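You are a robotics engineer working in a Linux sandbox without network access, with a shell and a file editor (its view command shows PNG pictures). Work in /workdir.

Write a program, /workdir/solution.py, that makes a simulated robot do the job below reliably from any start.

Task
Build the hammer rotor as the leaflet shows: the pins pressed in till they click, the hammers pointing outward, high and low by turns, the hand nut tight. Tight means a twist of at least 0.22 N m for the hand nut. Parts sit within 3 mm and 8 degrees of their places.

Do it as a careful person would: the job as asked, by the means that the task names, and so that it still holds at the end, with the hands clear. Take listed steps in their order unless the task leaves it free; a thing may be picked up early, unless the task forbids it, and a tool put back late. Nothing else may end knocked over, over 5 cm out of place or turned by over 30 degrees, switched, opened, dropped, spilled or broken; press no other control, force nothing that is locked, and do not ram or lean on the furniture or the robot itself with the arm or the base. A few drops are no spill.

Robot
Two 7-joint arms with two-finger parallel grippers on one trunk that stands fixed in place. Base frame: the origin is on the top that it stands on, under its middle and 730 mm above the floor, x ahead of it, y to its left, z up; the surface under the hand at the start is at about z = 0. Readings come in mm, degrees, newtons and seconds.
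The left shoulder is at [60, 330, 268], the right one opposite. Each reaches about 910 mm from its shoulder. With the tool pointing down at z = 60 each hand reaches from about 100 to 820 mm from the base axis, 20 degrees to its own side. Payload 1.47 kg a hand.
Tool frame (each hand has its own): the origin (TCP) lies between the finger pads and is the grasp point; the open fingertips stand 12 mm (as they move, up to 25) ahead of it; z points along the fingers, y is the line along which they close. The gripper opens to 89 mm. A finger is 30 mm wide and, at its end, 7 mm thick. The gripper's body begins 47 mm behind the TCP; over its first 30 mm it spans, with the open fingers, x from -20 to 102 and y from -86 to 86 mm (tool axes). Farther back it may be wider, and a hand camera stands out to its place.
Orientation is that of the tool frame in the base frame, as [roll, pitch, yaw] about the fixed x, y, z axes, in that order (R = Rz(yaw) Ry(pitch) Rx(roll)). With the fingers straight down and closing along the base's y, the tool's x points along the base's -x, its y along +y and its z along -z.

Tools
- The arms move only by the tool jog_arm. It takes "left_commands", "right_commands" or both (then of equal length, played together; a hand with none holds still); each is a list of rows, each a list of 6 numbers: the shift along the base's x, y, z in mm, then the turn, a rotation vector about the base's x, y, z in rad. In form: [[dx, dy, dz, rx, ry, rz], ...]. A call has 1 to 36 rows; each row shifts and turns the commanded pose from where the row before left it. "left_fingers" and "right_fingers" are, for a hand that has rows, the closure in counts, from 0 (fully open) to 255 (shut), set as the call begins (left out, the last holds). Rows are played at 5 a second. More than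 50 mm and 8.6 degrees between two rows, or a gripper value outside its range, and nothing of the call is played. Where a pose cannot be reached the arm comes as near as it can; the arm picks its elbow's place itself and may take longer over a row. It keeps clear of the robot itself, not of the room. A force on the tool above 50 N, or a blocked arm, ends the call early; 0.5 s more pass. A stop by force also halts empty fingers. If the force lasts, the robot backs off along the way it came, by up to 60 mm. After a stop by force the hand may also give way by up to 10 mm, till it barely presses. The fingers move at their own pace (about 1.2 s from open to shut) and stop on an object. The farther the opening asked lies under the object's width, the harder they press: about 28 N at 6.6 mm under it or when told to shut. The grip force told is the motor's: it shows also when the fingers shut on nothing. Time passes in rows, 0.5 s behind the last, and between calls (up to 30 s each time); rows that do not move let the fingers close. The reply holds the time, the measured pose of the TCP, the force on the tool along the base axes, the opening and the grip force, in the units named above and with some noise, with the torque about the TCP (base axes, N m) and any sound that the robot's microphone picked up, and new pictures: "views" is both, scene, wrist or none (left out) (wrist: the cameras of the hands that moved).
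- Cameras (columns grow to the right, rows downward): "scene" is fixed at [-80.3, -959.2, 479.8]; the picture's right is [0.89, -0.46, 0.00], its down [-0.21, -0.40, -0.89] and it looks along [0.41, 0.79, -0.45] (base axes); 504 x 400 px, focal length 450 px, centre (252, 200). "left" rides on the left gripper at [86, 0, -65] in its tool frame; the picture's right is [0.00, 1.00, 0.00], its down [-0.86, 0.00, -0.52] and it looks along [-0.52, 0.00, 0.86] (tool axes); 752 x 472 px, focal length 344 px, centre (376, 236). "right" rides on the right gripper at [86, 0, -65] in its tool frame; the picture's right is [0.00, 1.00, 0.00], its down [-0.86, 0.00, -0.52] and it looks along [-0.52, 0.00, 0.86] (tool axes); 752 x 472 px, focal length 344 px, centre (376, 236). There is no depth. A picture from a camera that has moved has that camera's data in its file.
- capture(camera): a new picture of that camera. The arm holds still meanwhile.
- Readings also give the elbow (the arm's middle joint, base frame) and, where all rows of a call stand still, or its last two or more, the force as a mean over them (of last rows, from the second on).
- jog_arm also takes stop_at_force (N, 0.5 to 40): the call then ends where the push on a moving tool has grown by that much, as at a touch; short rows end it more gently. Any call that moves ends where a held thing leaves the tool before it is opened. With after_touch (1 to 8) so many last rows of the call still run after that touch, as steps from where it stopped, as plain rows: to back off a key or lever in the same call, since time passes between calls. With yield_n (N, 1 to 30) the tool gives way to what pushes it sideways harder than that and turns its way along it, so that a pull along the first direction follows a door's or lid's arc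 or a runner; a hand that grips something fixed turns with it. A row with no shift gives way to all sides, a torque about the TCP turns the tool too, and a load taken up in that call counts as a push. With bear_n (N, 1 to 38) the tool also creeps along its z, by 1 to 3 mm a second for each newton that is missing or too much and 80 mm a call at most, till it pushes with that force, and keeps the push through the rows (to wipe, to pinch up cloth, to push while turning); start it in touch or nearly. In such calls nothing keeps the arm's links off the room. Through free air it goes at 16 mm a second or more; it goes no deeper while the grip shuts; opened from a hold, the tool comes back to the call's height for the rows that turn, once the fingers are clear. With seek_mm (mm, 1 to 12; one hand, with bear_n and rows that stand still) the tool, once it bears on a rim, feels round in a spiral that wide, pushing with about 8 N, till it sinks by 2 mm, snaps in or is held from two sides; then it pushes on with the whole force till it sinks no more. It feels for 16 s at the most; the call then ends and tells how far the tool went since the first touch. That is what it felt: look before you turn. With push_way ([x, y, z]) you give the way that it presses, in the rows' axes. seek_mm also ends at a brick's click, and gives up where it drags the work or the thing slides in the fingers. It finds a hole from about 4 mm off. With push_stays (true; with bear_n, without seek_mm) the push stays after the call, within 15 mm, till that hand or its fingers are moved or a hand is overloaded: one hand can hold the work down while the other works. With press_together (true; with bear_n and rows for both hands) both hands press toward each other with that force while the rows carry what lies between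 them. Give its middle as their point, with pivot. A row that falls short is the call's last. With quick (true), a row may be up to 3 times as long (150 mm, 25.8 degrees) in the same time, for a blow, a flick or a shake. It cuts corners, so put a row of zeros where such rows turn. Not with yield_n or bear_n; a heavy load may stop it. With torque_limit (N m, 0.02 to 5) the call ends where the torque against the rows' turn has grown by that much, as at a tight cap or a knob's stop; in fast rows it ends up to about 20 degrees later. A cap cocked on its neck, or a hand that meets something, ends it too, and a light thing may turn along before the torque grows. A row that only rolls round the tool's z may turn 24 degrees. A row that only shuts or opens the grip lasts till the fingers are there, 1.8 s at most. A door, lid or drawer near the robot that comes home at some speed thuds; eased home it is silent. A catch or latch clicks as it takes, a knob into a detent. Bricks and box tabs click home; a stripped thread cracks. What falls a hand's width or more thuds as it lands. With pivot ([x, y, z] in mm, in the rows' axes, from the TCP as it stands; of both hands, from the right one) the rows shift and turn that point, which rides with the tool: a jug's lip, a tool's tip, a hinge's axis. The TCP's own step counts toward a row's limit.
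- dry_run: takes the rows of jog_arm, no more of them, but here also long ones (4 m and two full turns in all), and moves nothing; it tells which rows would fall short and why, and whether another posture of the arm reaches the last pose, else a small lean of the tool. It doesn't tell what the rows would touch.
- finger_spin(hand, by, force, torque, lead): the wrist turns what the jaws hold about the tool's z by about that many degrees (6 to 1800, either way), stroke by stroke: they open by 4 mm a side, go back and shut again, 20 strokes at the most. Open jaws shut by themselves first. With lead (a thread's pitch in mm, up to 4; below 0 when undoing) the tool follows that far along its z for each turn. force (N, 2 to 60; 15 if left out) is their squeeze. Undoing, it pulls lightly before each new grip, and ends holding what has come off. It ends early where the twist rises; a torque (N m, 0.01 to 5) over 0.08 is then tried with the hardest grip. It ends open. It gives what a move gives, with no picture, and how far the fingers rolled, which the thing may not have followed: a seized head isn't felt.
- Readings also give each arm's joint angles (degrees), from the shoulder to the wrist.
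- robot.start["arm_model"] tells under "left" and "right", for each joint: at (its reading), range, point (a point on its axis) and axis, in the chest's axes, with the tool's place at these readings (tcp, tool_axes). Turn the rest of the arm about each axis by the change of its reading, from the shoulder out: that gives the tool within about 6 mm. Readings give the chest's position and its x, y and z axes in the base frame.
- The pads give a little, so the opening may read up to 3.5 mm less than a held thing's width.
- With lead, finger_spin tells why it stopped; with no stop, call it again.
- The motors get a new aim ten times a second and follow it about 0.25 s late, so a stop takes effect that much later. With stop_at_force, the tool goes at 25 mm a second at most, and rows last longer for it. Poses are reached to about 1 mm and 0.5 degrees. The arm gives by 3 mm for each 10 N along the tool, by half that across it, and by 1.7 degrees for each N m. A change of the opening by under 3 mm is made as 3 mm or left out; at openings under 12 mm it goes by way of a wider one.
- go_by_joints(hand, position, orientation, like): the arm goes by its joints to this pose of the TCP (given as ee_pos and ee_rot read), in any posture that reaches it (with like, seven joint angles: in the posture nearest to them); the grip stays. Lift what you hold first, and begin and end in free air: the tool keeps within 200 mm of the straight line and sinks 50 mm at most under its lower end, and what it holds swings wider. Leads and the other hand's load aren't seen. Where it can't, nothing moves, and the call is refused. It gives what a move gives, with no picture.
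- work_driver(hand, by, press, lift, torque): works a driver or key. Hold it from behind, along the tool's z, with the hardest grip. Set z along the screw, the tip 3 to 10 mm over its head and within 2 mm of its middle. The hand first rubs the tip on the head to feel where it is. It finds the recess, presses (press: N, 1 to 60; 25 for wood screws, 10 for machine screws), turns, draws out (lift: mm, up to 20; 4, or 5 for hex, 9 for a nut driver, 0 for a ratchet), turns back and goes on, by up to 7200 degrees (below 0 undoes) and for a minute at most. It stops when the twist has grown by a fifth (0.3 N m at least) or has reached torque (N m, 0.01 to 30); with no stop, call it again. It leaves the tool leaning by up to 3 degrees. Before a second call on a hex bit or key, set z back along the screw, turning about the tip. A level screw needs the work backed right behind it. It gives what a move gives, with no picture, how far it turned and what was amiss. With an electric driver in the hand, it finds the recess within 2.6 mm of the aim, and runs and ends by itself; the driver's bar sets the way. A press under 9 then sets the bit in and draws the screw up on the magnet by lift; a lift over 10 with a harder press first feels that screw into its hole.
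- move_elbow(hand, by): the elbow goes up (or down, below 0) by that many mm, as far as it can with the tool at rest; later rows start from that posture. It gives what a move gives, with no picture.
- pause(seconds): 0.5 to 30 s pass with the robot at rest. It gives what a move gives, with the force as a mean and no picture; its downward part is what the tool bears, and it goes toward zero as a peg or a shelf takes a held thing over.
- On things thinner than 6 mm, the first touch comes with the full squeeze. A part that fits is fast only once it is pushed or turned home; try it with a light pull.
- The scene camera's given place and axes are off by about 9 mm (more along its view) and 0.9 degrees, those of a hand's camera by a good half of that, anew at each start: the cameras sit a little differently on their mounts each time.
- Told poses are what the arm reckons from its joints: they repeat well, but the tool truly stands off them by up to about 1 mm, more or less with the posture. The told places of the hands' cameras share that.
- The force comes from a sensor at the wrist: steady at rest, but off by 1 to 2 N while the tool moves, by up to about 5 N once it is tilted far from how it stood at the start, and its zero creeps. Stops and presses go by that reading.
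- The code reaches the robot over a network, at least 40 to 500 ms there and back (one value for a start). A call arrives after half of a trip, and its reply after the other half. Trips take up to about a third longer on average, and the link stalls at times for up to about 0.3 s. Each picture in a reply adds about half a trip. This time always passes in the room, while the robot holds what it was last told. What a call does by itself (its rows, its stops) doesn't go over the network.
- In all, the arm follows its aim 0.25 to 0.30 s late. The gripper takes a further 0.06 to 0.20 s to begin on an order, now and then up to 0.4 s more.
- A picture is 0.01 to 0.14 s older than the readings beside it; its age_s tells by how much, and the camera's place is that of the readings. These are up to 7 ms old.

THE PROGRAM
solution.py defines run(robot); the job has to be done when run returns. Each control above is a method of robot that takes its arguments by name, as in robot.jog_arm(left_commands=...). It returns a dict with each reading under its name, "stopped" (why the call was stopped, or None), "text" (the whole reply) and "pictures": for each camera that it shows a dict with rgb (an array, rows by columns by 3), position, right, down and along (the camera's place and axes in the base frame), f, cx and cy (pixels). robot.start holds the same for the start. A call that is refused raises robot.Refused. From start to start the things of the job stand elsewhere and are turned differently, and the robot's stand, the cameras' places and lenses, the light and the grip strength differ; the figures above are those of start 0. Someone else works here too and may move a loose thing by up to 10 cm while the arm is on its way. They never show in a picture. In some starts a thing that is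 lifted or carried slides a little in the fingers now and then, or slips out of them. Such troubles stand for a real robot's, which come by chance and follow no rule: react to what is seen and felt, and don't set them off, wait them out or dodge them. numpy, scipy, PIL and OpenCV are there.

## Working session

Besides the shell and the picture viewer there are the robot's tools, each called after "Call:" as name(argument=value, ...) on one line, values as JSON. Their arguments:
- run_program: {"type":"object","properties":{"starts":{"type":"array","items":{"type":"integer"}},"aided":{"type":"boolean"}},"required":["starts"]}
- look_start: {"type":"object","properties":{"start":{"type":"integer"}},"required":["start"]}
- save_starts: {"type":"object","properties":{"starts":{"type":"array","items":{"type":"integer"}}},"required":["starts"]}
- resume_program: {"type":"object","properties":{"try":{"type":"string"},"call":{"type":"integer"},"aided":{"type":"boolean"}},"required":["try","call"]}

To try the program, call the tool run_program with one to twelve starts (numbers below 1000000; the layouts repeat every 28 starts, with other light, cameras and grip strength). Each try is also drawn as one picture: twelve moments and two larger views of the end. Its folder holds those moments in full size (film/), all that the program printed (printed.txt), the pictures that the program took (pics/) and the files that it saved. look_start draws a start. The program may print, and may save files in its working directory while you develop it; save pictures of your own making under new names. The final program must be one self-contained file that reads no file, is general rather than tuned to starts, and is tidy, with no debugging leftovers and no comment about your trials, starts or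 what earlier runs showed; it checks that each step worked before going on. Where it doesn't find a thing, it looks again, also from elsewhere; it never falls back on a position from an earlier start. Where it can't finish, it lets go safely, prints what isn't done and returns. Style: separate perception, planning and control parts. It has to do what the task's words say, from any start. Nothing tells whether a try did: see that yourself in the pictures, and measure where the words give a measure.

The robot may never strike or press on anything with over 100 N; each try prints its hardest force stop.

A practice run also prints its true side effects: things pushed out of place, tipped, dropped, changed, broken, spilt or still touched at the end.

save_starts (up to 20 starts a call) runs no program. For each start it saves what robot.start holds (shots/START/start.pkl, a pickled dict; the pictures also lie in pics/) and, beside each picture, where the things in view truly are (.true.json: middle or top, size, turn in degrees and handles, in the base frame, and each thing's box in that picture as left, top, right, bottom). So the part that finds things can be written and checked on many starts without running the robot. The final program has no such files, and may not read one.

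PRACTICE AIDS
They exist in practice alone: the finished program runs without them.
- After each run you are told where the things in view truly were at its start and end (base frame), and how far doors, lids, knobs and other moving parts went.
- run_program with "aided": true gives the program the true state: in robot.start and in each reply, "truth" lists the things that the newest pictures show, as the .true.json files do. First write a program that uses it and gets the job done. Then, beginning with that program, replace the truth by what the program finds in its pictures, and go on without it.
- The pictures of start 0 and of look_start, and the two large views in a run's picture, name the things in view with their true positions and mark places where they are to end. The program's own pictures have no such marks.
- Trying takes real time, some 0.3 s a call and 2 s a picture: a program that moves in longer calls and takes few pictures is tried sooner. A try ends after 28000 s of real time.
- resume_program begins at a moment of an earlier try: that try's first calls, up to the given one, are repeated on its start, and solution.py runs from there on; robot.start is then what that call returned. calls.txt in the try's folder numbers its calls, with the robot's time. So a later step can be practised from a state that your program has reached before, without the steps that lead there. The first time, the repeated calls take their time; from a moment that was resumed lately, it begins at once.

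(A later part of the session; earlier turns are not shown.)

Call:
run_program(starts=[348,349,350,351,352,353,354,355,356,357,358,359])

```text
start 348: the program ran to its end; ended at 1076 s after 545 calls; force stops 0; side effects: none; picture: runs/042_start348/film.png
truly, at the start (base frame, mm): rotor hub middle [409.0, -74.0, 53.0], turned -96.0 degrees; short spacer middle [219.0, 318.0, 13.0], turned 36.0 degrees; mill hammer middle [224.0, -292.0, 19.0], turned 12.0 degrees; long spacer middle [411.0, 207.0, 23.0], turned 80.0 degrees; long spacer middle [512.0, 301.0, 23.0], turned -1.0 degrees; mill hammer middle [235.0, -347.0, 19.0], turned 9.0 degrees; short spacer middle [277.0, 156.0, 13.0], turned 131.0 degrees; short spacer middle [288.0, 297.0, 13.0], turned 66.0 degrees; mill hammer middle [247.0, -402.0, 19.0], turned 10.0 degrees; long spacer middle [483.0, 401.0, 10.0], turned 179.0 degrees; long spacer middle [513.0, 167.0, 23.0], turned 38.0 degrees; mill hammer middle [258.0, -457.0, 19.0], turned 14.0 degrees; short spacer middle [209.0, 360.0, 10.0], turned 117.0 degrees; rotor disc middle [393.0, -236.0, 20.0], turned -101.0 degrees; rotor washer middle [363.0, -420.0, 17.0], turned -78.0 degrees; hammer pin middle [450.0, 334.0, 43.0], turned -90.0 degrees
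truly, at the end (base frame, mm): rotor hub middle [409.0, -75.0, 53.0], turned -102.0 degrees; mill hammer middle [351.0, -61.0, 32.0], turned 165.0 degrees; long spacer middle [368.0, -66.0, 51.0], turned -173.0 degrees; mill hammer middle [467.0, -88.0, 32.0], turned -14.0 degrees; short spacer middle [368.0, -66.0, 23.0], turned 0.0 degrees; short spacer middle [450.0, -84.0, 23.0], turned 62.0 degrees; mill hammer middle [423.0, -16.0, 52.0], turned 77.0 degrees; long spacer middle [450.0, -84.0, 52.0], turned 172.0 degrees; long spacer middle [418.0, -34.0, 33.0], turned 72.0 degrees; mill hammer middle [397.0, -134.0, 52.0], turned 79.0 degrees; short spacer middle [400.0, -116.0, 61.0], turned 24.0 degrees; rotor disc middle [409.0, -75.0, 79.0], turned -103.0 degrees; rotor washer middle [409.0, -75.0, 93.0], turned -73.0 degrees; hammer pin middle [450.0, -84.0, 41.0], turned -136.0 degrees; hammer pin middle [400.0, -116.0, 41.0], turned -162.0 degrees; hammer pin middle [368.0, -66.0, 42.0], turned 118.0 degrees
hand nut: the hand nut did not come up in the fingers
The hand nut withstood 0.39 N m.
The rotor is built.

start 349: the program ran to its end; ended at 1196 s after 590 calls; force stops 0; side effects: none; picture: runs/042_start349/film.png
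truly, at the start (base frame, mm): rotor hub middle [444.0, -95.0, 53.0], turned 149.0 degrees; short spacer middle [195.0, 359.0, 5.0], turned -145.0 degrees; mill hammer middle [289.0, -267.0, 19.0], turned -13.0 degrees; long spacer middle [398.0, 331.0, 23.0], turned 99.0 degrees; long spacer middle [401.0, 154.0, 23.0], turned 112.0 degrees; mill hammer middle [276.0, -322.0, 19.0], turned -16.0 degrees; short spacer middle [118.0, 121.0, 5.0], turned 12.0 degrees; mill hammer middle [264.0, -377.0, 19.0], turned -14.0 degrees; long spacer middle [509.0, 258.0, 23.0], turned -170.0 degrees; long spacer middle [386.0, 264.0, 23.0], turned 42.0 degrees; mill hammer middle [252.0, -431.0, 19.0], turned -11.0 degrees; rotor disc middle [441.0, -322.0, 20.0], turned 4.0 degrees; rotor washer middle [362.0, -442.0, 17.0], turned -103.0 degrees; hammer pin middle [450.0, 334.0, 43.0], turned -90.0 degrees; hammer pin middle [450.0, 278.0, 43.0], turned -90.0 degrees; hammer pin middle [450.0, 222.0, 43.0], turned -90.0 degrees
truly, at the end (base frame, mm): rotor hub middle [444.0, -96.0, 53.0], turned 149.0 degrees; short spacer middle [466.0, -60.0, 61.0], turned -159.0 degrees; mill hammer middle [393.0, -66.0, 32.0], turned -30.0 degrees; long spacer middle [480.0, -118.0, 51.0], turned 60.0 degrees; long spacer middle [466.0, -61.0, 33.0], turned 121.0 degrees; mill hammer middle [495.0, -127.0, 32.0], turned 148.0 degrees; short spacer middle [422.0, -133.0, 61.0], turned 125.0 degrees; short spacer middle [408.0, -75.0, 23.0], turned -92.0 degrees; mill hammer middle [475.0, -45.0, 52.0], turned -120.0 degrees; long spacer middle [423.0, -132.0, 33.0], turned 83.0 degrees; long spacer middle [408.0, -75.0, 52.0], turned -125.0 degrees; mill hammer middle [413.0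, -148.0, 52.0], turned 59.0 degrees; short spacer middle [480.0, -117.0, 23.0], turned -98.0 degrees; rotor disc middle [444.0, -96.0, 79.0], turned 59.0 degrees; rotor washer middle [444.0, -95.0, 93.0], turned -57.0 degrees; hammer pin middle [422.0, -132.0, 41.0], turned 178.0 degrees
upper spacer 3: the short spacer is not where it was
The hand nut withstood 0.35 N m.
The rotor is built.

start 350: the program ran to its end; ended at 2524 s after 1383 calls; force stops 0; side effects: none; picture: runs/042_start350/film.png
truly, at the start (base frame, mm): rotor hub middle [440.0, -74.0, 53.0], turned 45.0 degrees; short spacer middle [236.0, 296.0, 13.0], turned -78.0 degrees; mill hammer middle [271.0, -267.0, 19.0], turned 1.0 degrees; long spacer middle [343.0, 203.0, 23.0], turned 45.0 degrees; long spacer middle [545.0, 144.0, 10.0], turned -89.0 degrees; mill hammer middle [272.0, -323.0, 19.0], turned -2.0 degrees; short spacer middle [208.0, 251.0, 10.0], turned 70.0 degrees; short spacer middle [126.0, 140.0, 5.0], turned 165.0 degrees; mill hammer middle [273.0, -379.0, 19.0], turned -1.0 degrees; long spacer middle [378.0, 403.0, 10.0], turned -4.0 degrees; long spacer middle [402.0, 168.0, 23.0], turned -144.0 degrees; mill hammer middle [275.0, -435.0, 19.0], turned 3.0 degrees; rotor disc middle [438.0, -256.0, 20.0], turned 130.0 degrees; rotor washer middle [384.0, -418.0, 17.0], turned -89.0 degrees; hammer pin middle [450.0, 334.0, 43.0], turned -90.0 degrees; hammer pin middle [450.0, 278.0, 43.0], turned -90.0 degrees
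truly, at the end (base frame, mm): rotor hub middle [441.0, -73.0, 53.0], turned 46.0 degrees; short spacer middle [471.0, -102.0, 23.0], turned -169.0 degrees; mill hammer middle [398.0, -31.0, 32.0], turned -42.0 degrees; long spacer middle [412.0, -103.0, 33.0], turned -53.0 degrees; mill hammer middle [482.0, -115.0, 32.0], turned 131.0 degrees; short spacer middle [412.0, -102.0, 61.0], turned -58.0 degrees; mill hammer middle [483.0, -29.0, 52.0], turned 47.0 degrees; long spacer middle [471.0, -102.0, 52.0], turned -93.0 degrees; mill hammer middle [400.0, -116.0, 52.0], turned 49.0 degrees; rotor disc middle [441.0, -72.0, 79.0], turned 135.0 degrees; rotor washer middle [384.0, -418.0, 17.0], turned -89.0 degrees; hand nut middle [446.0, -477.0, 12.0], turned 80.0 degrees
pin 4: the left arm did not arrive: stopped in row 7 (left hand): the held thing left the tool; the commanded pose is now the measured one
rotor disc: the rotor is not where it was
rotor disc: no rotor disc is to be seen
rotor disc: no rotor disc is to be seen
rotor disc: no rotor disc is to be seen
rotor disc: no rotor disc is to be seen
rotor disc: no rotor disc is to be seen
rotor disc: no rotor disc is to be seen
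rotor disc: no rotor disc is to be seen
Gave up at: rotor disc
Not done: rotor disc is not on the rotor
Not done: washer is not on the rotor
Not done: hand nut is not on the rotor
Not done: the hand nut is not tight

start 351: the program ran to its end; ended at 973 s after 504 calls; force stops 0; side effects: none; picture: runs/042_start351/film.png
truly, at the start (base frame, mm): rotor hub middle [379.0, -170.0, 53.0], turned -38.0 degrees; mill hammer middle [284.0, -333.0, 19.0], turned -8.0 degrees; long spacer middle [496.0, 233.0, 23.0], turned -26.0 degrees; long spacer middle [538.0, 67.0, 10.0], turned -91.0 degrees; mill hammer middle [275.0, -388.0, 19.0], turned -11.0 degrees; short spacer middle [180.0, 122.0, 5.0], turned 15.0 degrees; short spacer middle [283.0, 257.0, 13.0], turned 93.0 degrees; mill hammer middle [267.0, -444.0, 19.0], turned -10.0 degrees; long spacer middle [360.0, 214.0, 23.0], turned 165.0 degrees; long spacer middle [326.0, 257.0, 23.0], turned -137.0 degrees; mill hammer middle [259.0, -499.0, 19.0], turned -6.0 degrees; short spacer middle [118.0, 186.0, 5.0], turned -94.0 degrees; rotor disc middle [437.0, -339.0, 20.0], turned 25.0 degrees; rotor washer middle [370.0, -501.0, 17.0], turned -98.0 degrees; hammer pin middle [450.0, 234.0, 43.0], turned -90.0 degrees; hammer pin middle [450.0, 178.0, 43.0], turned -90.0 degrees
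truly, at the end (base frame, mm): rotor hub middle [379.0, -170.0, 53.0], turned -46.0 degrees; mill hammer middle [338.0, -127.0, 32.0], turned 133.0 degrees; long spacer middle [350.0, -199.0, 33.0], turned -137.0 degrees; long spacer middle [409.0, -200.0, 51.0], turned 147.0 degrees; mill hammer middle [421.0, -212.0, 32.0], turned 135.0 degrees; short spacer middle [409.0, -199.0, 23.0], turned 43.0 degrees; mill hammer middle [423.0, -128.0, 52.0], turned 45.0 degrees; mill hammer middle [337.0, -212.0, 52.0], turned 46.0 degrees; short spacer middle [349.0, -199.0, 61.0], turned -148.0 degrees; rotor disc middle [380.0, -170.0, 79.0], turned 43.0 degrees; rotor washer middle [380.0, -170.0, 93.0], turned -87.0 degrees; hand nut middle [379.0, -170.0, 103.0], turned -79.0 degrees; hammer board middle [361.0, -429.0, 8.0], turned -98.0 degrees
The hand nut withstood 0.35 N m.
The rotor is built.

start 352: the program ran to its end; ended at 1086 s after 535 calls; force stops 0; side effects: none; picture: runs/042_start352/film.png
truly, at the start (base frame, mm): rotor hub middle [350.0, -272.0, 53.0], turned -104.0 degrees; short spacer middle [141.0, -1.0, 5.0], turned -92.0 degrees; mill hammer middle [237.0, -489.0, 19.0], turned 0.0 degrees; long spacer middle [346.0, -67.0, 23.0], turned -84.0 degrees; long spacer middle [351.0, 168.0, 23.0], turned -66.0 degrees; mill hammer middle [237.0, -545.0, 19.0], turned -3.0 degrees; short spacer middle [188.0, 20.0, 5.0], turned -43.0 degrees; short spacer middle [299.0, 101.0, 13.0], turned -115.0 degrees; mill hammer middle [237.0, -601.0, 19.0], turned -2.0 degrees; long spacer middle [541.0, 151.0, 10.0], turned 87.0 degrees; long spacer middle [505.0, 24.0, 23.0], turned 48.0 degrees; mill hammer middle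 [237.0, -657.0, 19.0], turned 2.0 degrees; short spacer middle [264.0, -83.0, 10.0], turned -8.0 degrees; rotor disc middle [362.0, -534.0, 20.0], turned 58.0 degrees; rotor washer middle [347.0, -643.0, 17.0], turned -90.0 degrees; hammer pin middle [450.0, 134.0, 43.0], turned -90.0 degrees
truly, at the end (base frame, mm): rotor hub middle [350.0, -272.0, 53.0], turned -108.0 degrees; short spacer middle [389.0, -284.0, 23.0], turned 179.0 degrees; mill hammer middle [293.0, -253.0, 32.0], turned -18.0 degrees; mill hammer middle [407.0, -289.0, 32.0], turned -17.0 degrees; short spacer middle [310.0, -259.0, 23.0], turned 85.0 degrees; mill hammer middle [368.0, -214.0, 52.0], turned 73.0 degrees; long spacer middle [390.0, -284.0, 51.0], turned 69.0 degrees; mill hammer middle [332.0, -329.0, 52.0], turned 74.0 degrees; short spacer middle [337.0, -312.0, 61.0], turned 94.0 degrees; rotor disc middle [350.0, -271.0, 79.0], turned 72.0 degrees; rotor washer middle [350.0, -272.0, 93.0], turned -12.0 degrees; hammer pin middle [390.0, -284.0, 41.0], turned -137.0 degrees; hammer pin middle [337.0, -312.0, 41.0], turned 131.0 degrees; hand nut middle [350.0, -272.0, 103.0], turned 14.0 degrees; hammer board middle [327.0, -573.0, 8.0], turned -90.0 degrees
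upper spacer 3: the short spacer did not come up in the fingers
The hand nut withstood 0.43 N m.
The rotor is built.

start 353: the program ran to its end; ended at 1011 s after 468 calls; force stops 0; side effects: none; picture: runs/042_start353/film.png
truly, at the start (base frame, mm): rotor hub middle [419.0, -51.0, 53.0], turned -7.0 degrees; short spacer middle [206.0, 153.0, 13.0], turned 100.0 degrees; mill hammer middle [260.0, -233.0, 19.0], turned -2.0 degrees; long spacer middle [448.0, 123.0, 23.0], turned 47.0 degrees; long spacer middle [361.0, 203.0, 23.0], turned 65.0 degrees; mill hammer middle [258.0, -289.0, 19.0], turned -5.0 degrees; short spacer middle [259.0, 192.0, 13.0], turned -60.0 degrees; short spacer middle [208.0, 207.0, 13.0], turned -166.0 degrees; mill hammer middle [256.0, -345.0, 19.0], turned -4.0 degrees; long spacer middle [364.0, 338.0, 23.0], turned -25.0 degrees; long spacer middle [472.0, 191.0, 23.0], turned -14.0 degrees; mill hammer middle [254.0, -401.0, 19.0], turned 0.0 degrees; rotor disc middle [434.0, -220.0, 20.0], turned -29.0 degrees; rotor washer middle [364.0, -391.0, 17.0], turned -92.0 degrees; hammer pin middle [415.0, 305.0, 43.0], turned -90.0 degrees; hammer pin middle [415.0, 249.0, 43.0], turned -90.0 degrees
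truly, at the end (base frame, mm): rotor hub middle [419.0, -51.0, 53.0], turned -7.0 degrees; short spacer middle [461.0, -56.0, 23.0], turned 128.0 degrees; mill hammer middle [360.0, -43.0, 32.0], turned -10.0 degrees; long spacer middle [424.0, -10.0, 33.0], turned 137.0 degrees; long spacer middle [378.0, -46.0, 51.0], turned -73.0 degrees; mill hammer middle [479.0, -57.0, 32.0], turned -3.0 degrees; short spacer middle [378.0, -46.0, 23.0], turned 156.0 degrees; mill hammer middle [427.0, 9.0, 52.0], turned 83.0 degrees; long spacer middle [461.0, -56.0, 51.0], turned -49.0 degrees; long spacer middle [415.0, -93.0, 33.0], turned -61.0 degrees; mill hammer middle [413.0, -111.0, 52.0], turned -95.0 degrees; short spacer middle [415.0, -93.0, 61.0], turned 2.0 degrees; rotor disc middle [420.0, -51.0, 79.0], turned -6.0 degrees; rotor washer middle [419.0, -51.0, 93.0], turned -56.0 degrees; hammer pin middle [461.0, -56.0, 41.0], turned -106.0 degrees; hammer pin middle [415.0, -93.0, 41.0], turned -157.0 degrees
The hand nut withstood 0.36 N m.
The rotor is built.

start 354: the program ran to its end; ended at 1103 s after 584 calls; force stops 0; side effects: none; picture: runs/042_start354/film.png
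truly, at the start (base frame, mm): rotor hub middle [448.0, -25.0, 53.0], turned 123.0 degrees; short spacer middle [307.0, 125.0, 10.0], turned -178.0 degrees; mill hammer middle [252.0, -270.0, 19.0], turned 1.0 degrees; long spacer middle [494.0, 105.0, 10.0], turned -180.0 degrees; long spacer middle [345.0, 205.0, 23.0], turned -24.0 degrees; mill hammer middle [254.0, -326.0, 19.0], turned -1.0 degrees; short spacer middle [209.0, 319.0, 10.0], turned 23.0 degrees; mill hammer middle [255.0, -382.0, 19.0], turned 0.0 degrees; long spacer middle [426.0, 111.0, 10.0], turned 2.0 degrees; long spacer middle [494.0, 320.0, 23.0], turned -61.0 degrees; mill hammer middle [257.0, -438.0, 19.0], turned 3.0 degrees; short spacer middle [225.0, 161.0, 13.0], turned -54.0 degrees; rotor disc middle [440.0, -250.0, 20.0], turned -108.0 degrees; rotor washer middle [366.0, -421.0, 17.0], turned -89.0 degrees; hammer pin middle [450.0, 334.0, 43.0], turned -90.0 degrees; hammer pin middle [450.0, 278.0, 43.0], turned -90.0 degrees
truly, at the end (base frame, mm): rotor hub middle [449.0, -25.0, 53.0], turned 122.0 degrees; mill hammer middle [417.0, 25.0, 32.0], turned 123.0 degrees; long spacer middle [426.0, 10.0, 51.0], turned -62.0 degrees; long spacer middle [484.0, -3.0, 33.0], turned 19.0 degrees; mill hammer middle [481.0, -75.0, 32.0], turned -57.0 degrees; short spacer middle [472.0, -61.0, 23.0], turned 29.0 degrees; short spacer middle [413.0, -48.0, 61.0], turned -19.0 degrees; mill hammer middle [500.0, 7.0, 52.0], turned 32.0 degrees; long spacer middle [471.0, -61.0, 51.0], turned 26.0 degrees; long spacer middle [414.0, -48.0, 33.0], turned 161.0 degrees; mill hammer middle [398.0, -59.0, 52.0], turned 35.0 degrees; rotor disc middle [449.0, -26.0, 79.0],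 turned -57.0 degrees; rotor washer middle [449.0, -25.0, 93.0], turned -21.0 degrees; hammer pin middle [413.0, -48.0, 41.0], turned 150.0 degrees; hammer pin middle [426.0, 10.0, 41.0], turned 1.0 degrees; hand nut middle [449.0, -25.0, 103.0], turned -39.0 degrees
upper spacer 3: no short spacer can be reached
The hand nut withstood 0.32 N m.
The rotor is built.

start 355: the program ran to its end; ended at 2300 s after 1111 calls; force stops 0; side effects: none; picture: runs/042_start355/film.png
truly, at the start (base frame, mm): rotor hub middle [410.0, -100.0, 53.0], turned -107.0 degrees; mill hammer middle [230.0, -272.0, 19.0], turned 1.0 degrees; long spacer middle [460.0, 104.0, 10.0], turned 2.0 degrees; long spacer middle [489.0, 216.0, 10.0], turned -85.0 degrees; mill hammer middle [232.0, -328.0, 19.0], turned -2.0 degrees; mill hammer middle [233.0, -384.0, 19.0], turned 0.0 degrees; long spacer middle [451.0, 397.0, 10.0], turned 2.0 degrees; long spacer middle [438.0, 288.0, 23.0], turned 168.0 degrees; mill hammer middle [234.0, -440.0, 19.0], turned 3.0 degrees; rotor disc middle [407.0, -265.0, 20.0], turned 35.0 degrees; rotor washer middle [344.0, -423.0, 17.0], turned -89.0 degrees; hammer pin middle [400.0, 334.0, 43.0], turned -90.0 degrees; hammer pin middle [400.0, 278.0, 43.0], turned -90.0 degrees; hammer pin middle [400.0, 222.0, 43.0], turned -90.0 degrees; hammer pin middle [400.0, 166.0, 43.0], turned -90.0 degrees; hand nut middle [426.0, -449.0, 16.0], turned -116.0 degrees
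truly, at the end (base frame, mm): rotor hub middle [410.0, -100.0, 53.0], turned -107.0 degrees; short spacer middle [370.0, -88.0, 23.0], turned -20.0 degrees; mill hammer middle [353.0, -83.0, 31.0], turned 162.0 degrees; long spacer middle [397.0, -140.0, 33.0], turned -117.0 degrees; long spacer middle [369.0, -89.0, 54.0], turned -11.0 degrees; mill hammer middle [467.0, -119.0, 31.0], turned -18.0 degrees; short spacer middle [450.0, -113.0, 23.0], turned 36.0 degrees; short spacer middle [423.0, -60.0, 63.0], turned 70.0 degrees; mill hammer middle [429.0, -43.0, 51.0], turned 72.0 degrees; long spacer middle [451.0, -113.0, 54.0], turned 68.0 degrees; long spacer middle [423.0, -60.0, 33.0], turned -137.0 degrees; mill hammer middle [392.0, -157.0, 51.0], turned -107.0 degrees; short spacer middle [144.0, 313.0, 5.0], turned 141.0 degrees; rotor disc middle [407.0, -265.0, 20.0], turned 35.0 degrees; rotor washer middle [344.0, -423.0, 17.0], turned -89.0 degrees; hammer pin middle [450.0, -113.0, 41.0], turned -143.0 degrees
lower spacer 4: the fingers closed to 0 mm instead of 20 mm
upper spacer 3: a short spacer had to be pushed into the open
upper spacer 3: no short spacer can be reached
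upper spacer 3: no short spacer can be reached
upper spacer 3: no short spacer can be reached
upper spacer 3: no short spacer can be reached
upper spacer 3: no short spacer can be reached
upper spacer 3: no short spacer can be reached
upper spacer 3: no short spacer can be reached
Gave up at: upper spacer 3
Not done: upper spacer 3 is not on the rotor
Not done: rotor disc is not on the rotor
Not done: washer is not on the rotor
Not done: hand nut is not on the rotor
Not done: the hand nut is not tight

start 356: the program ran to its end; ended at 1515 s after 703 calls; force stops 0; side effects: none; picture: runs/042_start356/film.png
truly, at the start (base frame, mm): rotor hub middle [360.0, -93.0, 53.0], turned -102.0 degrees; short spacer middle [228.0, 313.0, 13.0], turned 105.0 degrees; mill hammer middle [233.0, -301.0, 19.0], turned 5.0 degrees; long spacer middle [545.0, 92.0, 10.0], turned -96.0 degrees; long spacer middle [381.0, 163.0, 23.0], turned 83.0 degrees; mill hammer middle [238.0, -356.0, 19.0], turned 2.0 degrees; short spacer middle [96.0, 180.0, 5.0], turned -155.0 degrees; short spacer middle [224.0, 235.0, 13.0], turned 124.0 degrees; mill hammer middle [243.0, -412.0, 19.0], turned 4.0 degrees; long spacer middle [507.0, 247.0, 23.0], turned -179.0 degrees; long spacer middle [382.0, 259.0, 23.0], turned -79.0 degrees; mill hammer middle [248.0, -468.0, 19.0], turned 7.0 degrees; short spacer middle [173.0, 75.0, 5.0], turned -128.0 degrees; rotor disc middle [414.0, -276.0, 20.0], turned -64.0 degrees; rotor washer middle [357.0, -444.0, 17.0], turned -85.0 degrees; hammer pin middle [450.0, 284.0, 43.0], turned -90.0 degrees
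truly, at the end (base frame, mm): rotor hub middle [369.0, -94.0, 53.0], turned -109.0 degrees; short spacer middle [382.0, -54.0, 61.0], turned 88.0 degrees; mill hammer middle [313.0, -74.0, 32.0], turned 159.0 degrees; long spacer middle [409.0, -108.0, 51.0], turned -94.0 degrees; long spacer middle [382.0, -54.0, 33.0], turned -170.0 degrees; mill hammer middle [426.0, -113.0, 32.0], turned -18.0 degrees; short spacer middle [355.0, -134.0, 61.0], turned -165.0 degrees; short spacer middle [408.0, -107.0, 23.0], turned 34.0 degrees; mill hammer middle [388.0, -36.0, 52.0], turned 73.0 degrees; long spacer middle [356.0, -134.0, 33.0], turned 94.0 degrees; long spacer middle [329.0, -80.0, 51.0], turned -25.0 degrees; mill hammer middle [350.0, -151.0, 52.0], turned 72.0 degrees; short spacer middle [330.0, -81.0, 23.0], turned 108.0 degrees; rotor disc middle [369.0, -94.0, 79.0], turned -19.0 degrees; rotor washer middle [369.0, -94.0, 93.0], turned -23.0 degrees; hammer pin middle [409.0, -108.0, 41.0], turned -93.0 degrees
lower spacer 3: the left arm did not arrive: stopped in row 10 (left hand): the held thing left the tool; the commanded pose is now the measured one
hammer 1: the hammer did not come up in the fingers
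The hand nut withstood 0.32 N m.
The rotor is built.

start 357: the program ran to its end; ended at 1010 s after 537 calls; force stops 0; side effects: none; picture: runs/042_start357/film.png
truly, at the start (base frame, mm): rotor hub middle [437.0, 174.0, 53.0], turned 99.0 degrees; short spacer middle [234.0, 446.0, 13.0], turned -106.0 degrees; long spacer middle [396.0, 334.0, 23.0], turned -60.0 degrees; long spacer middle [329.0, 343.0, 23.0], turned -60.0 degrees; short spacer middle [219.0, 380.0, 13.0], turned -11.0 degrees; short spacer middle [233.0, 341.0, 13.0], turned 126.0 degrees; long spacer middle [495.0, 377.0, 23.0], turned 124.0 degrees; long spacer middle [315.0, 561.0, 23.0], turned -8.0 degrees; short spacer middle [272.0, 520.0, 13.0], turned 54.0 degrees; rotor disc middle [454.0, -27.0, 19.0], turned -132.0 degrees; rotor washer middle [400.0, -231.0, 17.0], turned -86.0 degrees; hammer pin middle [450.0, 534.0, 43.0], turned -90.0 degrees; hammer pin middle [450.0, 478.0, 43.0], turned -90.0 degrees; hammer pin middle [450.0, 422.0, 43.0], turned -90.0 degrees; hammer pin middle [450.0, 366.0, 43.0], turned -90.0 degrees; hand nut middle [520.0, -261.0, 16.0], turned -180.0 degrees
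truly, at the end (base frame, mm): rotor hub middle [437.0, 174.0, 53.0], turned 98.0 degrees; mill hammer middle [429.0, 233.0, 32.0], turned -82.0 degrees; long spacer middle [479.0, 180.0, 33.0], turned -54.0 degrees; long spacer middle [431.0, 216.0, 51.0], turned 8.0 degrees; mill hammer middle [446.0, 115.0, 32.0], turned -82.0 degrees; mill hammer middle [497.0, 183.0, 52.0], turned 10.0 degrees; long spacer middle [396.0, 168.0, 33.0], turned -50.0 degrees; long spacer middle [444.0, 132.0, 51.0], turned -114.0 degrees; mill hammer middle [378.0, 166.0, 52.0], turned 7.0 degrees; rotor disc middle [438.0, 174.0, 79.0], turned -172.0 degrees; rotor washer middle [438.0, 174.0, 93.0], turned -62.0 degrees; hammer pin middle [396.0, 168.0, 41.0], turned 112.0 degrees; hammer pin middle [431.0, 216.0, 41.0], turned -26.0 degrees; hammer pin middle [479.0, 180.0, 42.0], turned -95.0 degrees; hand nut middle [437.0, 174.0, 103.0], turned -150.0 degrees; sample jar middle [82.0, -810.0, 165.0], turned 179.0 degrees
lower spacer 3: the fingers closed to 0 mm instead of 20 mm
The hand nut withstood 0.37 N m.
The rotor is built.

start 358: the program ran to its end; ended at 1442 s after 749 calls; force stops 0; side effects: none; picture: runs/042_start358/film.png
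truly, at the start (base frame, mm): rotor hub middle [452.0, -28.0, 53.0], turned -120.0 degrees; short spacer middle [245.0, 343.0, 13.0], turned 117.0 degrees; mill hammer middle [232.0, -293.0, 19.0], turned 3.0 degrees; long spacer middle [309.0, 398.0, 10.0], turned 6.0 degrees; long spacer middle [414.0, 152.0, 23.0], turned -72.0 degrees; mill hammer middle [235.0, -349.0, 19.0], turned 0.0 degrees; short spacer middle [203.0, 153.0, 10.0], turned 81.0 degrees; short spacer middle [277.0, 284.0, 13.0], turned -130.0 degrees; mill hammer middle [237.0, -405.0, 19.0], turned 1.0 degrees; long spacer middle [408.0, 346.0, 23.0], turned -145.0 degrees; long spacer middle [365.0, 265.0, 23.0], turned 131.0 degrees; mill hammer middle [240.0, -461.0, 19.0], turned 5.0 degrees; short spacer middle [190.0, 219.0, 5.0], turned 25.0 degrees; rotor disc middle [381.0, -238.0, 19.0], turned 58.0 degrees; rotor washer middle [349.0, -441.0, 17.0], turned -87.0 degrees; hammer pin middle [450.0, 334.0, 43.0], turned -90.0 degrees
truly, at the end (base frame, mm): rotor hub middle [452.0, -27.0, 53.0], turned -125.0 degrees; mill hammer middle [404.0, 7.0, 32.0], turned 145.0 degrees; long spacer middle [487.0, -51.0, 51.0], turned -173.0 degrees; mill hammer middle [501.0, -62.0, 32.0], turned -38.0 degrees; short spacer middle [428.0, -61.0, 61.0], turned 47.0 degrees; short spacer middle [418.0, -3.0, 23.0], turned -166.0 degrees; mill hammer middle [487.0, 22.0, 52.0], turned 54.0 degrees; long spacer middle [418.0, -3.0, 51.0], turned 44.0 degrees; long spacer middle [428.0, -61.0, 33.0], turned 44.0 degrees; mill hammer middle [418.0, -77.0, 52.0], turned 55.0 degrees; short spacer middle [487.0, -51.0, 23.0], turned 1.0 degrees; rotor disc middle [453.0, -27.0, 79.0],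 turned 54.0 degrees; rotor washer middle [453.0, -27.0, 93.0], turned -23.0 degrees; hammer pin middle [428.0, -62.0, 41.0], turned 174.0 degrees; hammer pin middle [418.0, -3.0, 41.0], turned 111.0 degrees; hand nut middle [452.0, -27.0, 103.0], turned -48.0 degrees
hammer 2: the hammer did not come up in the fingers
upper spacer 2: the left arm did not arrive: stopped in row 14 (left hand): the held thing left the tool; the commanded pose is now the measured one
hand nut: the right arm did not arrive: stopped in row 5 (right hand): the held thing left the tool; the commanded pose is now the measured one
The hand nut withstood 0.32 N m.
The rotor is built.

start 359: the program ran to its end; ended at 1049 s after 529 calls; force stops 0; side effects: none; picture: runs/042_start359/film.png
truly, at the start (base frame, mm): rotor hub middle [392.0, -87.0, 53.0], turned -131.0 degrees; short spacer middle [237.0, 273.0, 13.0], turned 95.0 degrees; mill hammer middle [233.0, -418.0, 19.0], turned 16.0 degrees; long spacer middle [316.0, 222.0, 23.0], turned 135.0 degrees; long spacer middle [320.0, 178.0, 23.0], turned -175.0 degrees; mill hammer middle [248.0, -472.0, 19.0], turned 13.0 degrees; short spacer middle [267.0, 34.0, 10.0], turned -10.0 degrees; short spacer middle [253.0, 208.0, 13.0], turned -7.0 degrees; mill hammer middle [264.0, -525.0, 19.0], turned 15.0 degrees; long spacer middle [395.0, 224.0, 23.0], turned 78.0 degrees; long spacer middle [468.0, 108.0, 23.0], turned -14.0 degrees; mill hammer middle [280.0, -579.0, 19.0], turned 18.0 degrees; short spacer middle [219.0, 110.0, 13.0], turned -121.0 degrees; rotor disc middle [397.0, -324.0, 19.0], turned -47.0 degrees; rotor washer middle [381.0, -535.0, 17.0], turned -74.0 degrees; hammer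 pin middle [454.0, 227.0, 43.0], turned -98.0 degrees
truly, at the end (base frame, mm): rotor hub middle [392.0, -88.0, 53.0], turned -131.0 degrees; mill hammer middle [346.0, -50.0, 32.0], turned 141.0 degrees; long spacer middle [424.0, -116.0, 51.0], turned 109.0 degrees; long spacer middle [419.0, -57.0, 33.0], turned 142.0 degrees; mill hammer middle [436.0, -128.0, 32.0], turned -43.0 degrees; short spacer middle [364.0, -120.0, 61.0], turned 156.0 degrees; short spacer middle [423.0, -116.0, 23.0], turned -28.0 degrees; mill hammer middle [431.0, -43.0, 52.0], turned 48.0 degrees; long spacer middle [359.0, -61.0, 51.0], turned -86.0 degrees; long spacer middle [364.0, -120.0, 33.0], turned -119.0 degrees; mill hammer middle [352.0, -134.0, 52.0], turned 50.0 degrees; rotor disc middle [391.0, -89.0, 79.0], turned -41.0 degrees; rotor washer middle [391.0, -88.0, 93.0], turned -47.0 degrees; hammer pin middle [424.0, -116.0, 41.0], turned -133.0 degrees; hammer pin middle [364.0, -120.0, 41.0], turned 168.0 degrees; hammer pin middle [360.0, -61.0, 41.0], turned 105.0 degrees
lower spacer 1: the fingers closed to 0 mm instead of 20 mm
The hand nut withstood 0.35 N m.
The rotor is built.
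```

```bash
cd /workdir && cat keep.sh; for s in 350 355 354 356; do ./keep.sh 042_start$s; done; cat fin.py; cat mont.py; cat t53.py
```

```text
#!/bin/bash
# keep.sh prefix : copy pictures of runs to keep/ (runs/*/pics vanish on restart)
for d in /workdir/runs/$1*; do n=$(basename $d); mkdir -p /workdir/keep/$n; cp -rn $d/pics/* /workdir/keep/$n/; done
from dev import *
import json,os
cam=lambda j: Pose(np.array(j['position'],float),Rotation.from_matrix(np.array([j['right'],j['down'],j['along']],float).T).as_matrix())
class Final:
    """Views of a final-build run (needs shots/START/start.pkl), with the mounts calibrated offline."""
    def __init__(s,run):
        s.run=run; st=pickle.load(open(f'shots/{run.split("start")[1]}/start.pkl','rb')); s.start=st
        s.inv={h:cam(st['pictures'][h]).inverse()@Pose(np.array(st[h+'_ee_pos']),Rotation.from_euler('xyz',st[h+'_ee_rot'],degrees=True).as_matrix()) for h in('left','right')}
        s.M={h:Mount() for h in s.inv}
        s.files={int(os.path.basename(f).split('_')[0]):f for f in glob.glob(f'keep/{run}/*.png') if '/000_' not in f}; s.ns=sorted(s.files)
        V=[s.view(n) for n in s.ns[:27]]; s.hub=find_hub(V[:16])
        for h in s.M: s.hub=calibrate([v for v in V[16:26] if v.side==h],s.hub) or s.hub
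    def view(s,n,opening=0):
        f=s.files[n]; j=json.load(open(f[:-3]+'json')); h=f.split('_')[-1][:-4]
        j['rgb']=np.array(Image.open(f).convert('RGB')); v=View(j,s.M[h],cam(j)@s.inv[h],opening); v.rgb=j['rgb']; v.side=h; return v
import sys
from PIL import Image
# usage: mont.py out cols scale rot files...
out,cols,sc,rot=sys.argv[1],int(sys.argv[2]),float(sys.argv[3]),int(sys.argv[4])
ims=[]
for f in sys.argv[5:]:
    box=None
    if '@' in f: f,b=f.split('@'); box=tuple(map(int,b.split(',')))
    m=Image.open(f).convert('RGB').rotate(rot)
    if box: m=m.crop(box)
    ims.append(m.resize((int(m.width*sc),int(m.height*sc)),Image.LANCZOS))
w=max(m.width for m in ims);h=max(m.height for m in ims)
W=Image.new('RGB',(w*cols,h*((len(ims)+cols-1)//cols)))
for i,m in enumerate(ims): W.paste(m,((i%cols)*w,(i//cols)*h))
W.save(out)
from dev import *
run,d=sys.argv[1],int(sys.argv[2]); c=np.array(list(map(float,sys.argv[3].split(','))))
R=pickle.load(open(glob.glob(f'runs/{run}*')[0]+'/rec.pkl','rb'))['rec']
V=loadrun(run,[r['n'] for r in R if r['tag']=='view' and r['n']>d][:int(sys.argv[4]) if len(sys.argv)>4 else 34])
ims=[]
for n,v in sorted(V.items(),key=lambda a:length(a[1].camera.p-c)):
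    if v.inside(v.project(c),12) and len(ims)<12:
        ims.append(cv2.putText(draw(v,[],c,60,300),str(n),(3,14),0,.5,(255,255,0),1))
        print(n,v.camera.p.round(),[(t['centre'],t.get('tilt'),t.get('size')) for t in v.truth or [] if length(np.array(t['centre'])-c)<40])
save(ims,4)
```

Call:
save_starts(starts=[350,354,355])

```text
shots/350: start.pkl, pics/000_scene.true.json, pics/000_right.true.json, pics/000_left.true.json
shots/354: start.pkl, pics/000_scene.true.json, pics/000_right.true.json, pics/000_left.true.json
shots/355: start.pkl, pics/000_scene.true.json, pics/000_right.true.json, pics/000_left.true.json
```

View /workdir/runs/042_start350/film.png

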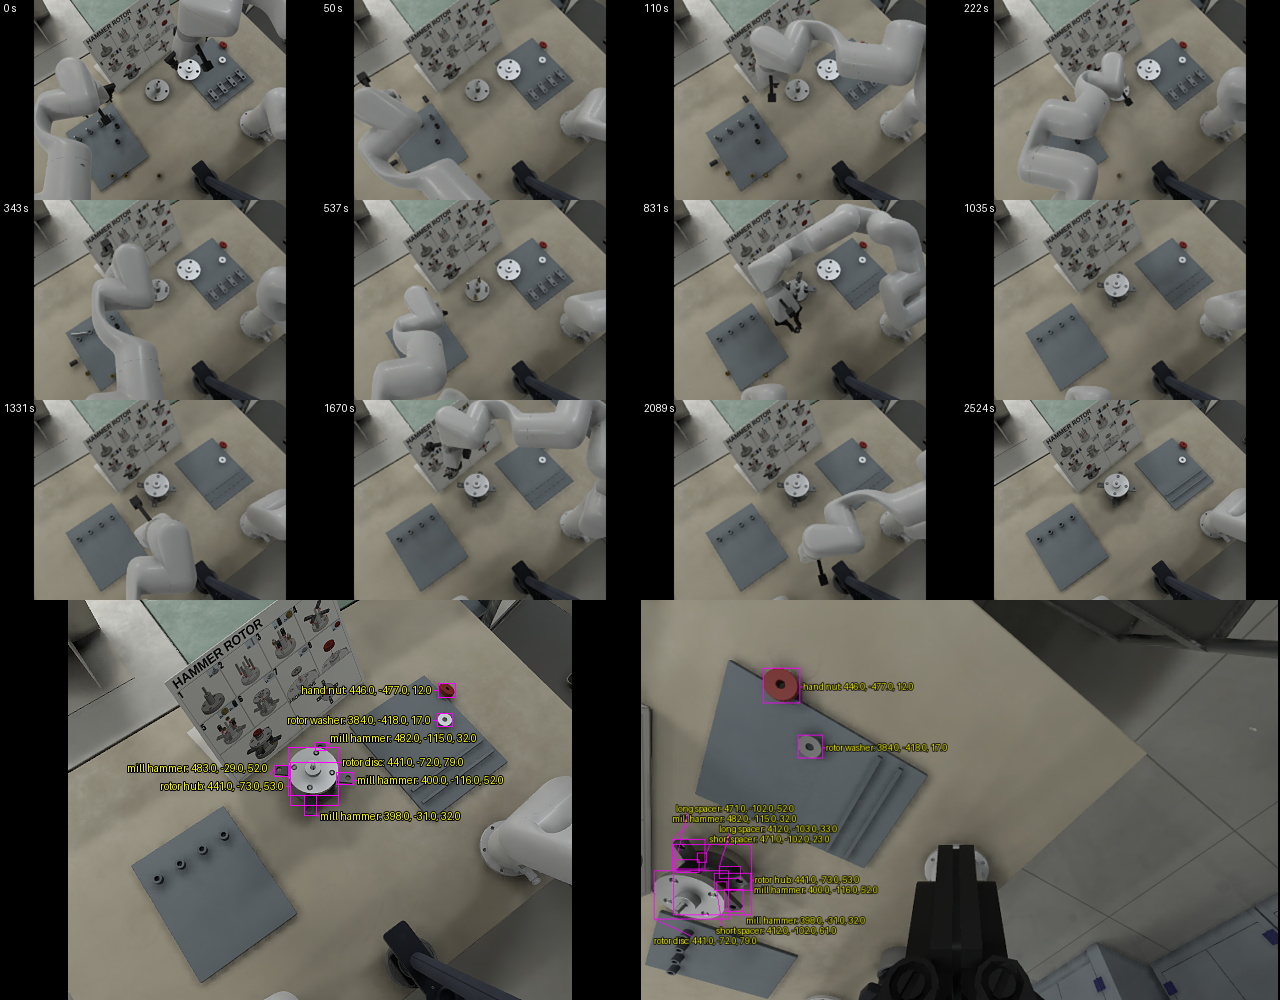

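View /workdir/runs/042_start355/film.png

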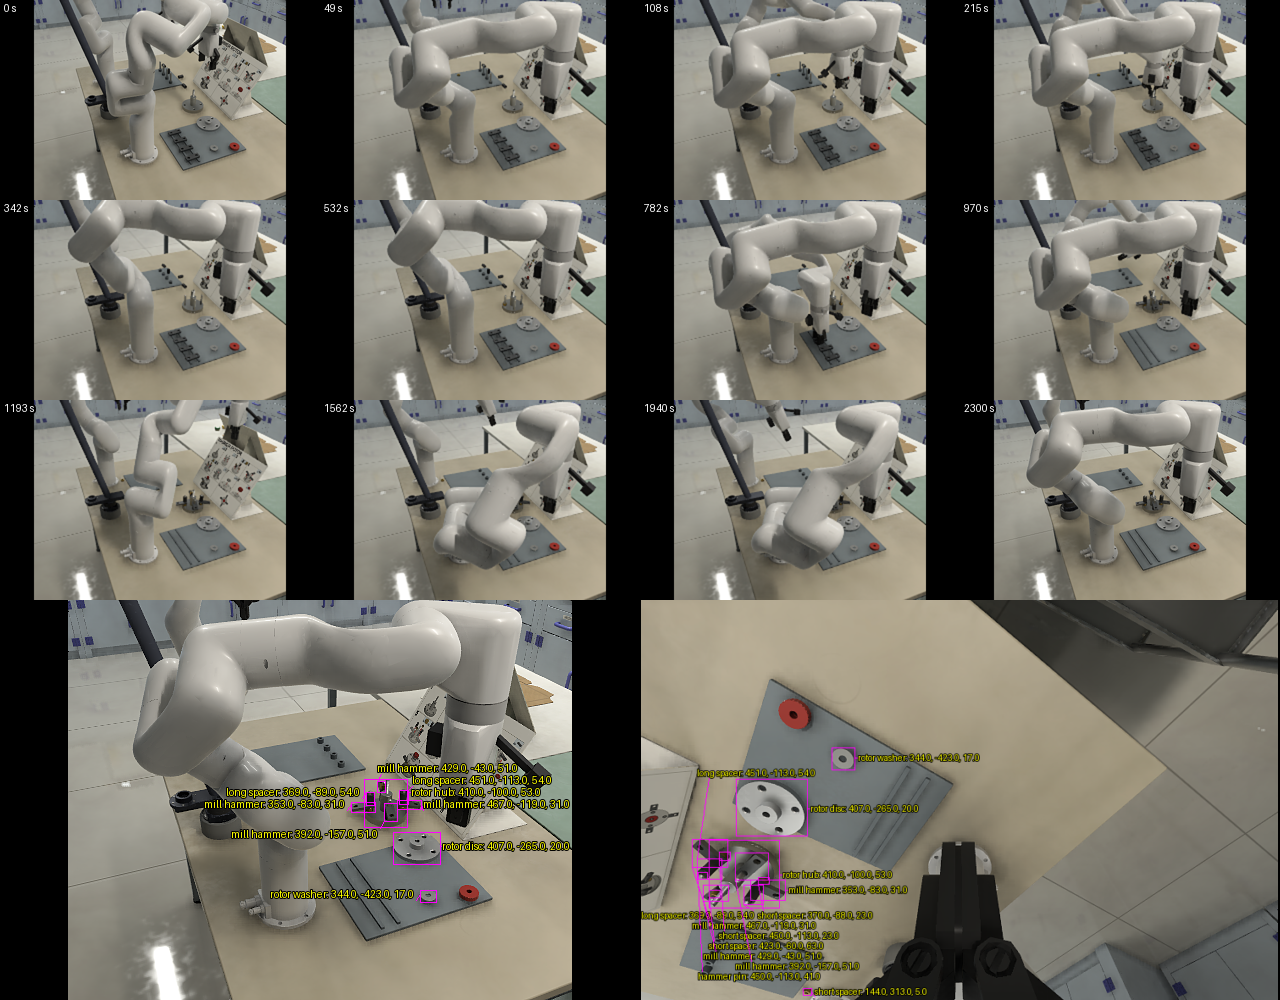

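```bash
cd /workdir && grep -n "^def \|^class \|^SEEN\|^CLEARLY" src/25_find.py src/20_perception.py; sed -n '/^def track/,/^def find_load/p' src/25_find.py; awk '$0 ~ /./' runs/042_start350/calls.txt | sed -n '1,3p'; grep -n "" runs/042_start350/calls.txt | awk -F: '$1>495 && $1<560' | cut -c1-150
```

```text
src/25_find.py:3:SEEN = 0.35
src/25_find.py:4:CLEARLY_SEEN = 0.5
src/25_find.py:17:def correlate(image, kernel):
src/25_find.py:21:def bright_lines(image, _):
src/25_find.py:26:def sharp_edges(image, grain):
src/25_find.py:30:def is_table(colours):
src/25_find.py:34:class TableTop:
src/25_find.py:51:class Survey:
src/25_find.py:193:def find_hub(views):
src/25_find.py:211:def find_boards(survey):
src/25_find.py:230:def find_leaflet(survey, boards):
src/25_find.py:248:def find_fixtures(survey):
src/25_find.py:253:def members(things):
src/25_find.py:259:def supports(things):
src/25_find.py:267:def support_heights(points, things):
src/25_find.py:274:def lowest(shape, pose):
src/25_find.py:278:def laid(shape, spot, turns, things):
src/25_find.py:285:def tipped(tilts, step=15):
src/25_find.py:291:def usual_poses(survey, shape, things):
src/25_find.py:311:def fallen_poses(survey, shape, things):
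src/25_find.py:342:def propped_poses(survey, shape, things):
src/25_find.py:355:def is_free(survey, point, things):
src/25_find.py:363:def along_pin(views, pose, heights, sideways=0.0):
src/25_find.py:373:def gleam(views, pose):
src/25_find.py:380:def allow_for_shine(views, shape, fit):
src/25_find.py:387:def ring_shade(views, pose):
src/25_find.py:393:def ring_shift(views, pose, first, last):
src/25_find.py:404:def ring_down(views, pose, blockers):
src/25_find.py:411:def squared(pose):
src/25_find.py:418:def settle(views, shape, pose, blockers):
src/25_find.py:438:def overlaps(thing, others):
src/25_find.py:449:def sightings(survey, shape, groups, things, doubts):
src/25_find.py:462:def find_parts(survey, things, wanted, known=(), doubts=()):
src/25_find.py:485:def fit_by_ring(views, pose, blockers):
src/25_find.py:498:def track(views, thing, blockers=(), radius=12):
src/25_find.py:510:def find_rotor(survey, rotor):
src/25_find.py:527:def find_load(view, load, blockers):
src/25_find.py:538:def moved_pin(view, pose, shift):
src/25_find.py:549:def fit_load(view, load, blockers):
src/25_find.py:574:def pin_lean(view, rotor, load):
src/25_find.py:586:def find_seated(views, part, rotor):
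src/20_perception.py:10:def edge_directions(image, grain=None):
src/20_perception.py:20:class Mount:
src/20_perception.py:28:class View:
src/20_perception.py:104:def sample(image, pixels):
src/20_perception.py:110:def agreement(view, pixels, normals):
src/20_perception.py:117:class Matches:
src/20_perception.py:129:def match(view, shape, pose, reach, blockers=()):
src/20_perception.py:146:def solve(misses, weights, start, scale, rounds=3):
src/20_perception.py:157:def freedom(shift=(0, 0, 0), tilt=(0, 0, 0), axes=np.eye(3)):
src/20_perception.py:164:class Fit:
src/20_perception.py:170:def judge(views, shape, pose, blockers=()):
src/20_perception.py:179:def refine(views, shape, start, basis, blockers=(), reaches=(4, 2.5, 1.5)):
src/20_perception.py:195:def grid(radius, step, first=(1, 0, 0), second=(0, 1, 0)):
src/20_perception.py:203:def slide(views, shape, pose, shifts, blockers=()):
src/20_perception.py:217:def best_slide(views, shape, poses, shifts, blockers=()):
src/20_perception.py:222:def hub_in_view(view, guess, radius=24):
src/20_perception.py:228:def calibrate(views, guess):
def track(views, thing, blockers=(), radius=12):
    """Fit of a thing that is looked for on its support, within radius of where it was."""
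    shifted = best_slide(views, thing.shape, [thing.pose], grid(radius, 1), blockers)
    stayed, moved = (allow_for_shine(views, thing.shape, refine(views, thing.shape, pose, FLAT, blockers, (5, 3, 1.5)))
                     for pose in (thing.pose, shifted))
    fit = moved if moved.quality > stayed.quality + 0.06 else stayed
    if thing.shape is PIN and fit.pose.tilt > 80:
        fit = replace(fit, pose=fit.pose @ upright(0, 0, ring_shift(views, fit.pose, -8, 8) or 0))
        return max(fit, fit_by_ring(views, thing.pose, blockers), key=lambda fit: fit.quality)
    return fit


def find_rotor(survey, rotor):
    """Fit of the partly built rotor, wherever the survey shows it; its spindle tells it from the loose disc."""
    def merit(fit):
        views = survey.views_of(fit.pose.p + 40 * UP, most=3)
        spindle = judge(views, SPINDLE, fit.pose, [Thing(rotor.shape, fit.pose)])
        change = length(fit.pose.p - rotor.pose.p) / 2000 + abs(wrap(fit.pose.yaw - rotor.pose.yaw)) / 9000
        return (fit.quality + 0.5 * spindle.quality) * (fit.points > 200) - change

    plate = next((member for member in rotor.shape.members if member.shape is DISC), Thing(FLANGE, upright(0, 0, 0)))
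    fits = [track(survey.views_of(rotor.pose.p + 40 * UP, most=3), rotor)]
    for spot in survey.outline_peaks(plate.shape, plate.pose, [0], 3):
        views = survey.views_of(spot.p, most=3)
        pose = best_slide(views, rotor.shape, [upright(*spot.p[:2], 0, yaw) for yaw in range(0, 180, 3)], grid(3, 1))
        fits += [refine(views, rotor.shape, pose @ upright(0, 0, 0, quarter), FLAT) for quarter in (0, 90, 180, 270)]
    return max(fits, key=merit)


def find_load(view, load, blockers):
1 0.8 s jog_arm
2 4.3 s go_by_joints
3 5.7 s jog_arm
496:496 921.6 s dry_run
497:497 924.0 s jog_arm
498:498 924.8 s jog_arm
499:499 929.0 s jog_arm
500:500 930.2 s jog_arm
501:501 931.6 s jog_arm
502:502 931.8 s dry_run
503:503 935.8 s jog_arm
504:504 936.6 s jog_arm
505:505 939.1 s jog_arm
506:506 941.7 s jog_arm
507:507 942.9 s jog_arm
508:508 944.3 s jog_arm
509:509 945.1 s jog_arm
510:510 945.6 s dry_run
511:511 951.2 s jog_arm
512:512 951.3 s dry_run
513:513 954.5 s jog_arm
514:514 955.3 s jog_arm
515:515 959.5 s jog_arm
516:516 961.5 s jog_arm
517:517 962.8 s jog_arm
518:518 963.0 s dry_run
519:519 965.4 s jog_arm
520:520 966.1 s jog_arm
521:521 967.6 s jog_arm
522:522 971.8 s jog_arm
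523:523 973.7 s jog_arm
524:524 974.7 s jog_arm
525:525 975.9 s jog_arm
526:526 976.7 s jog_arm
527:527 977.0 s dry_run
528:528 981.6 s jog_arm
529:529 982.4 s jog_arm
530:530 982.5 s dry_run
531:531 986.3 s jog_arm
532:532 987.1 s jog_arm
533:533 987.3 s dry_run
534:534 991.1 s jog_arm
535:535 991.9 s jog_arm
536:536 992.4 s dry_run
537:537 998.5 s jog_arm
538:538 999.3 s jog_arm
539:539 999.5 s dry_run
540:540 1003.3 s jog_arm
541:541 1004.1 s jog_arm
542:542 1004.3 s dry_run
543:543 1008.0 s jog_arm
544:544 1009.0 s jog_arm
545:545 1009.3 s dry_run
546:546 1016.5 s jog_arm
547:547 1017.2 s jog_arm
548:548 1017.4 s dry_run
549:549 1021.2 s jog_arm
550:550 1022.0 s jog_arm
551:551 1022.2 s dry_run
552:552 1026.0 s jog_arm
553:553 1026.8 s jog_arm
554:554 1027.1 s dry_run
555:555 1030.5 s jog_arm
556:556 1031.2 s jog_arm
557:557 1033.0 s move_elbow
558:558 1033.1 s dry_run
559:559 1035.0 s jog_arm
```

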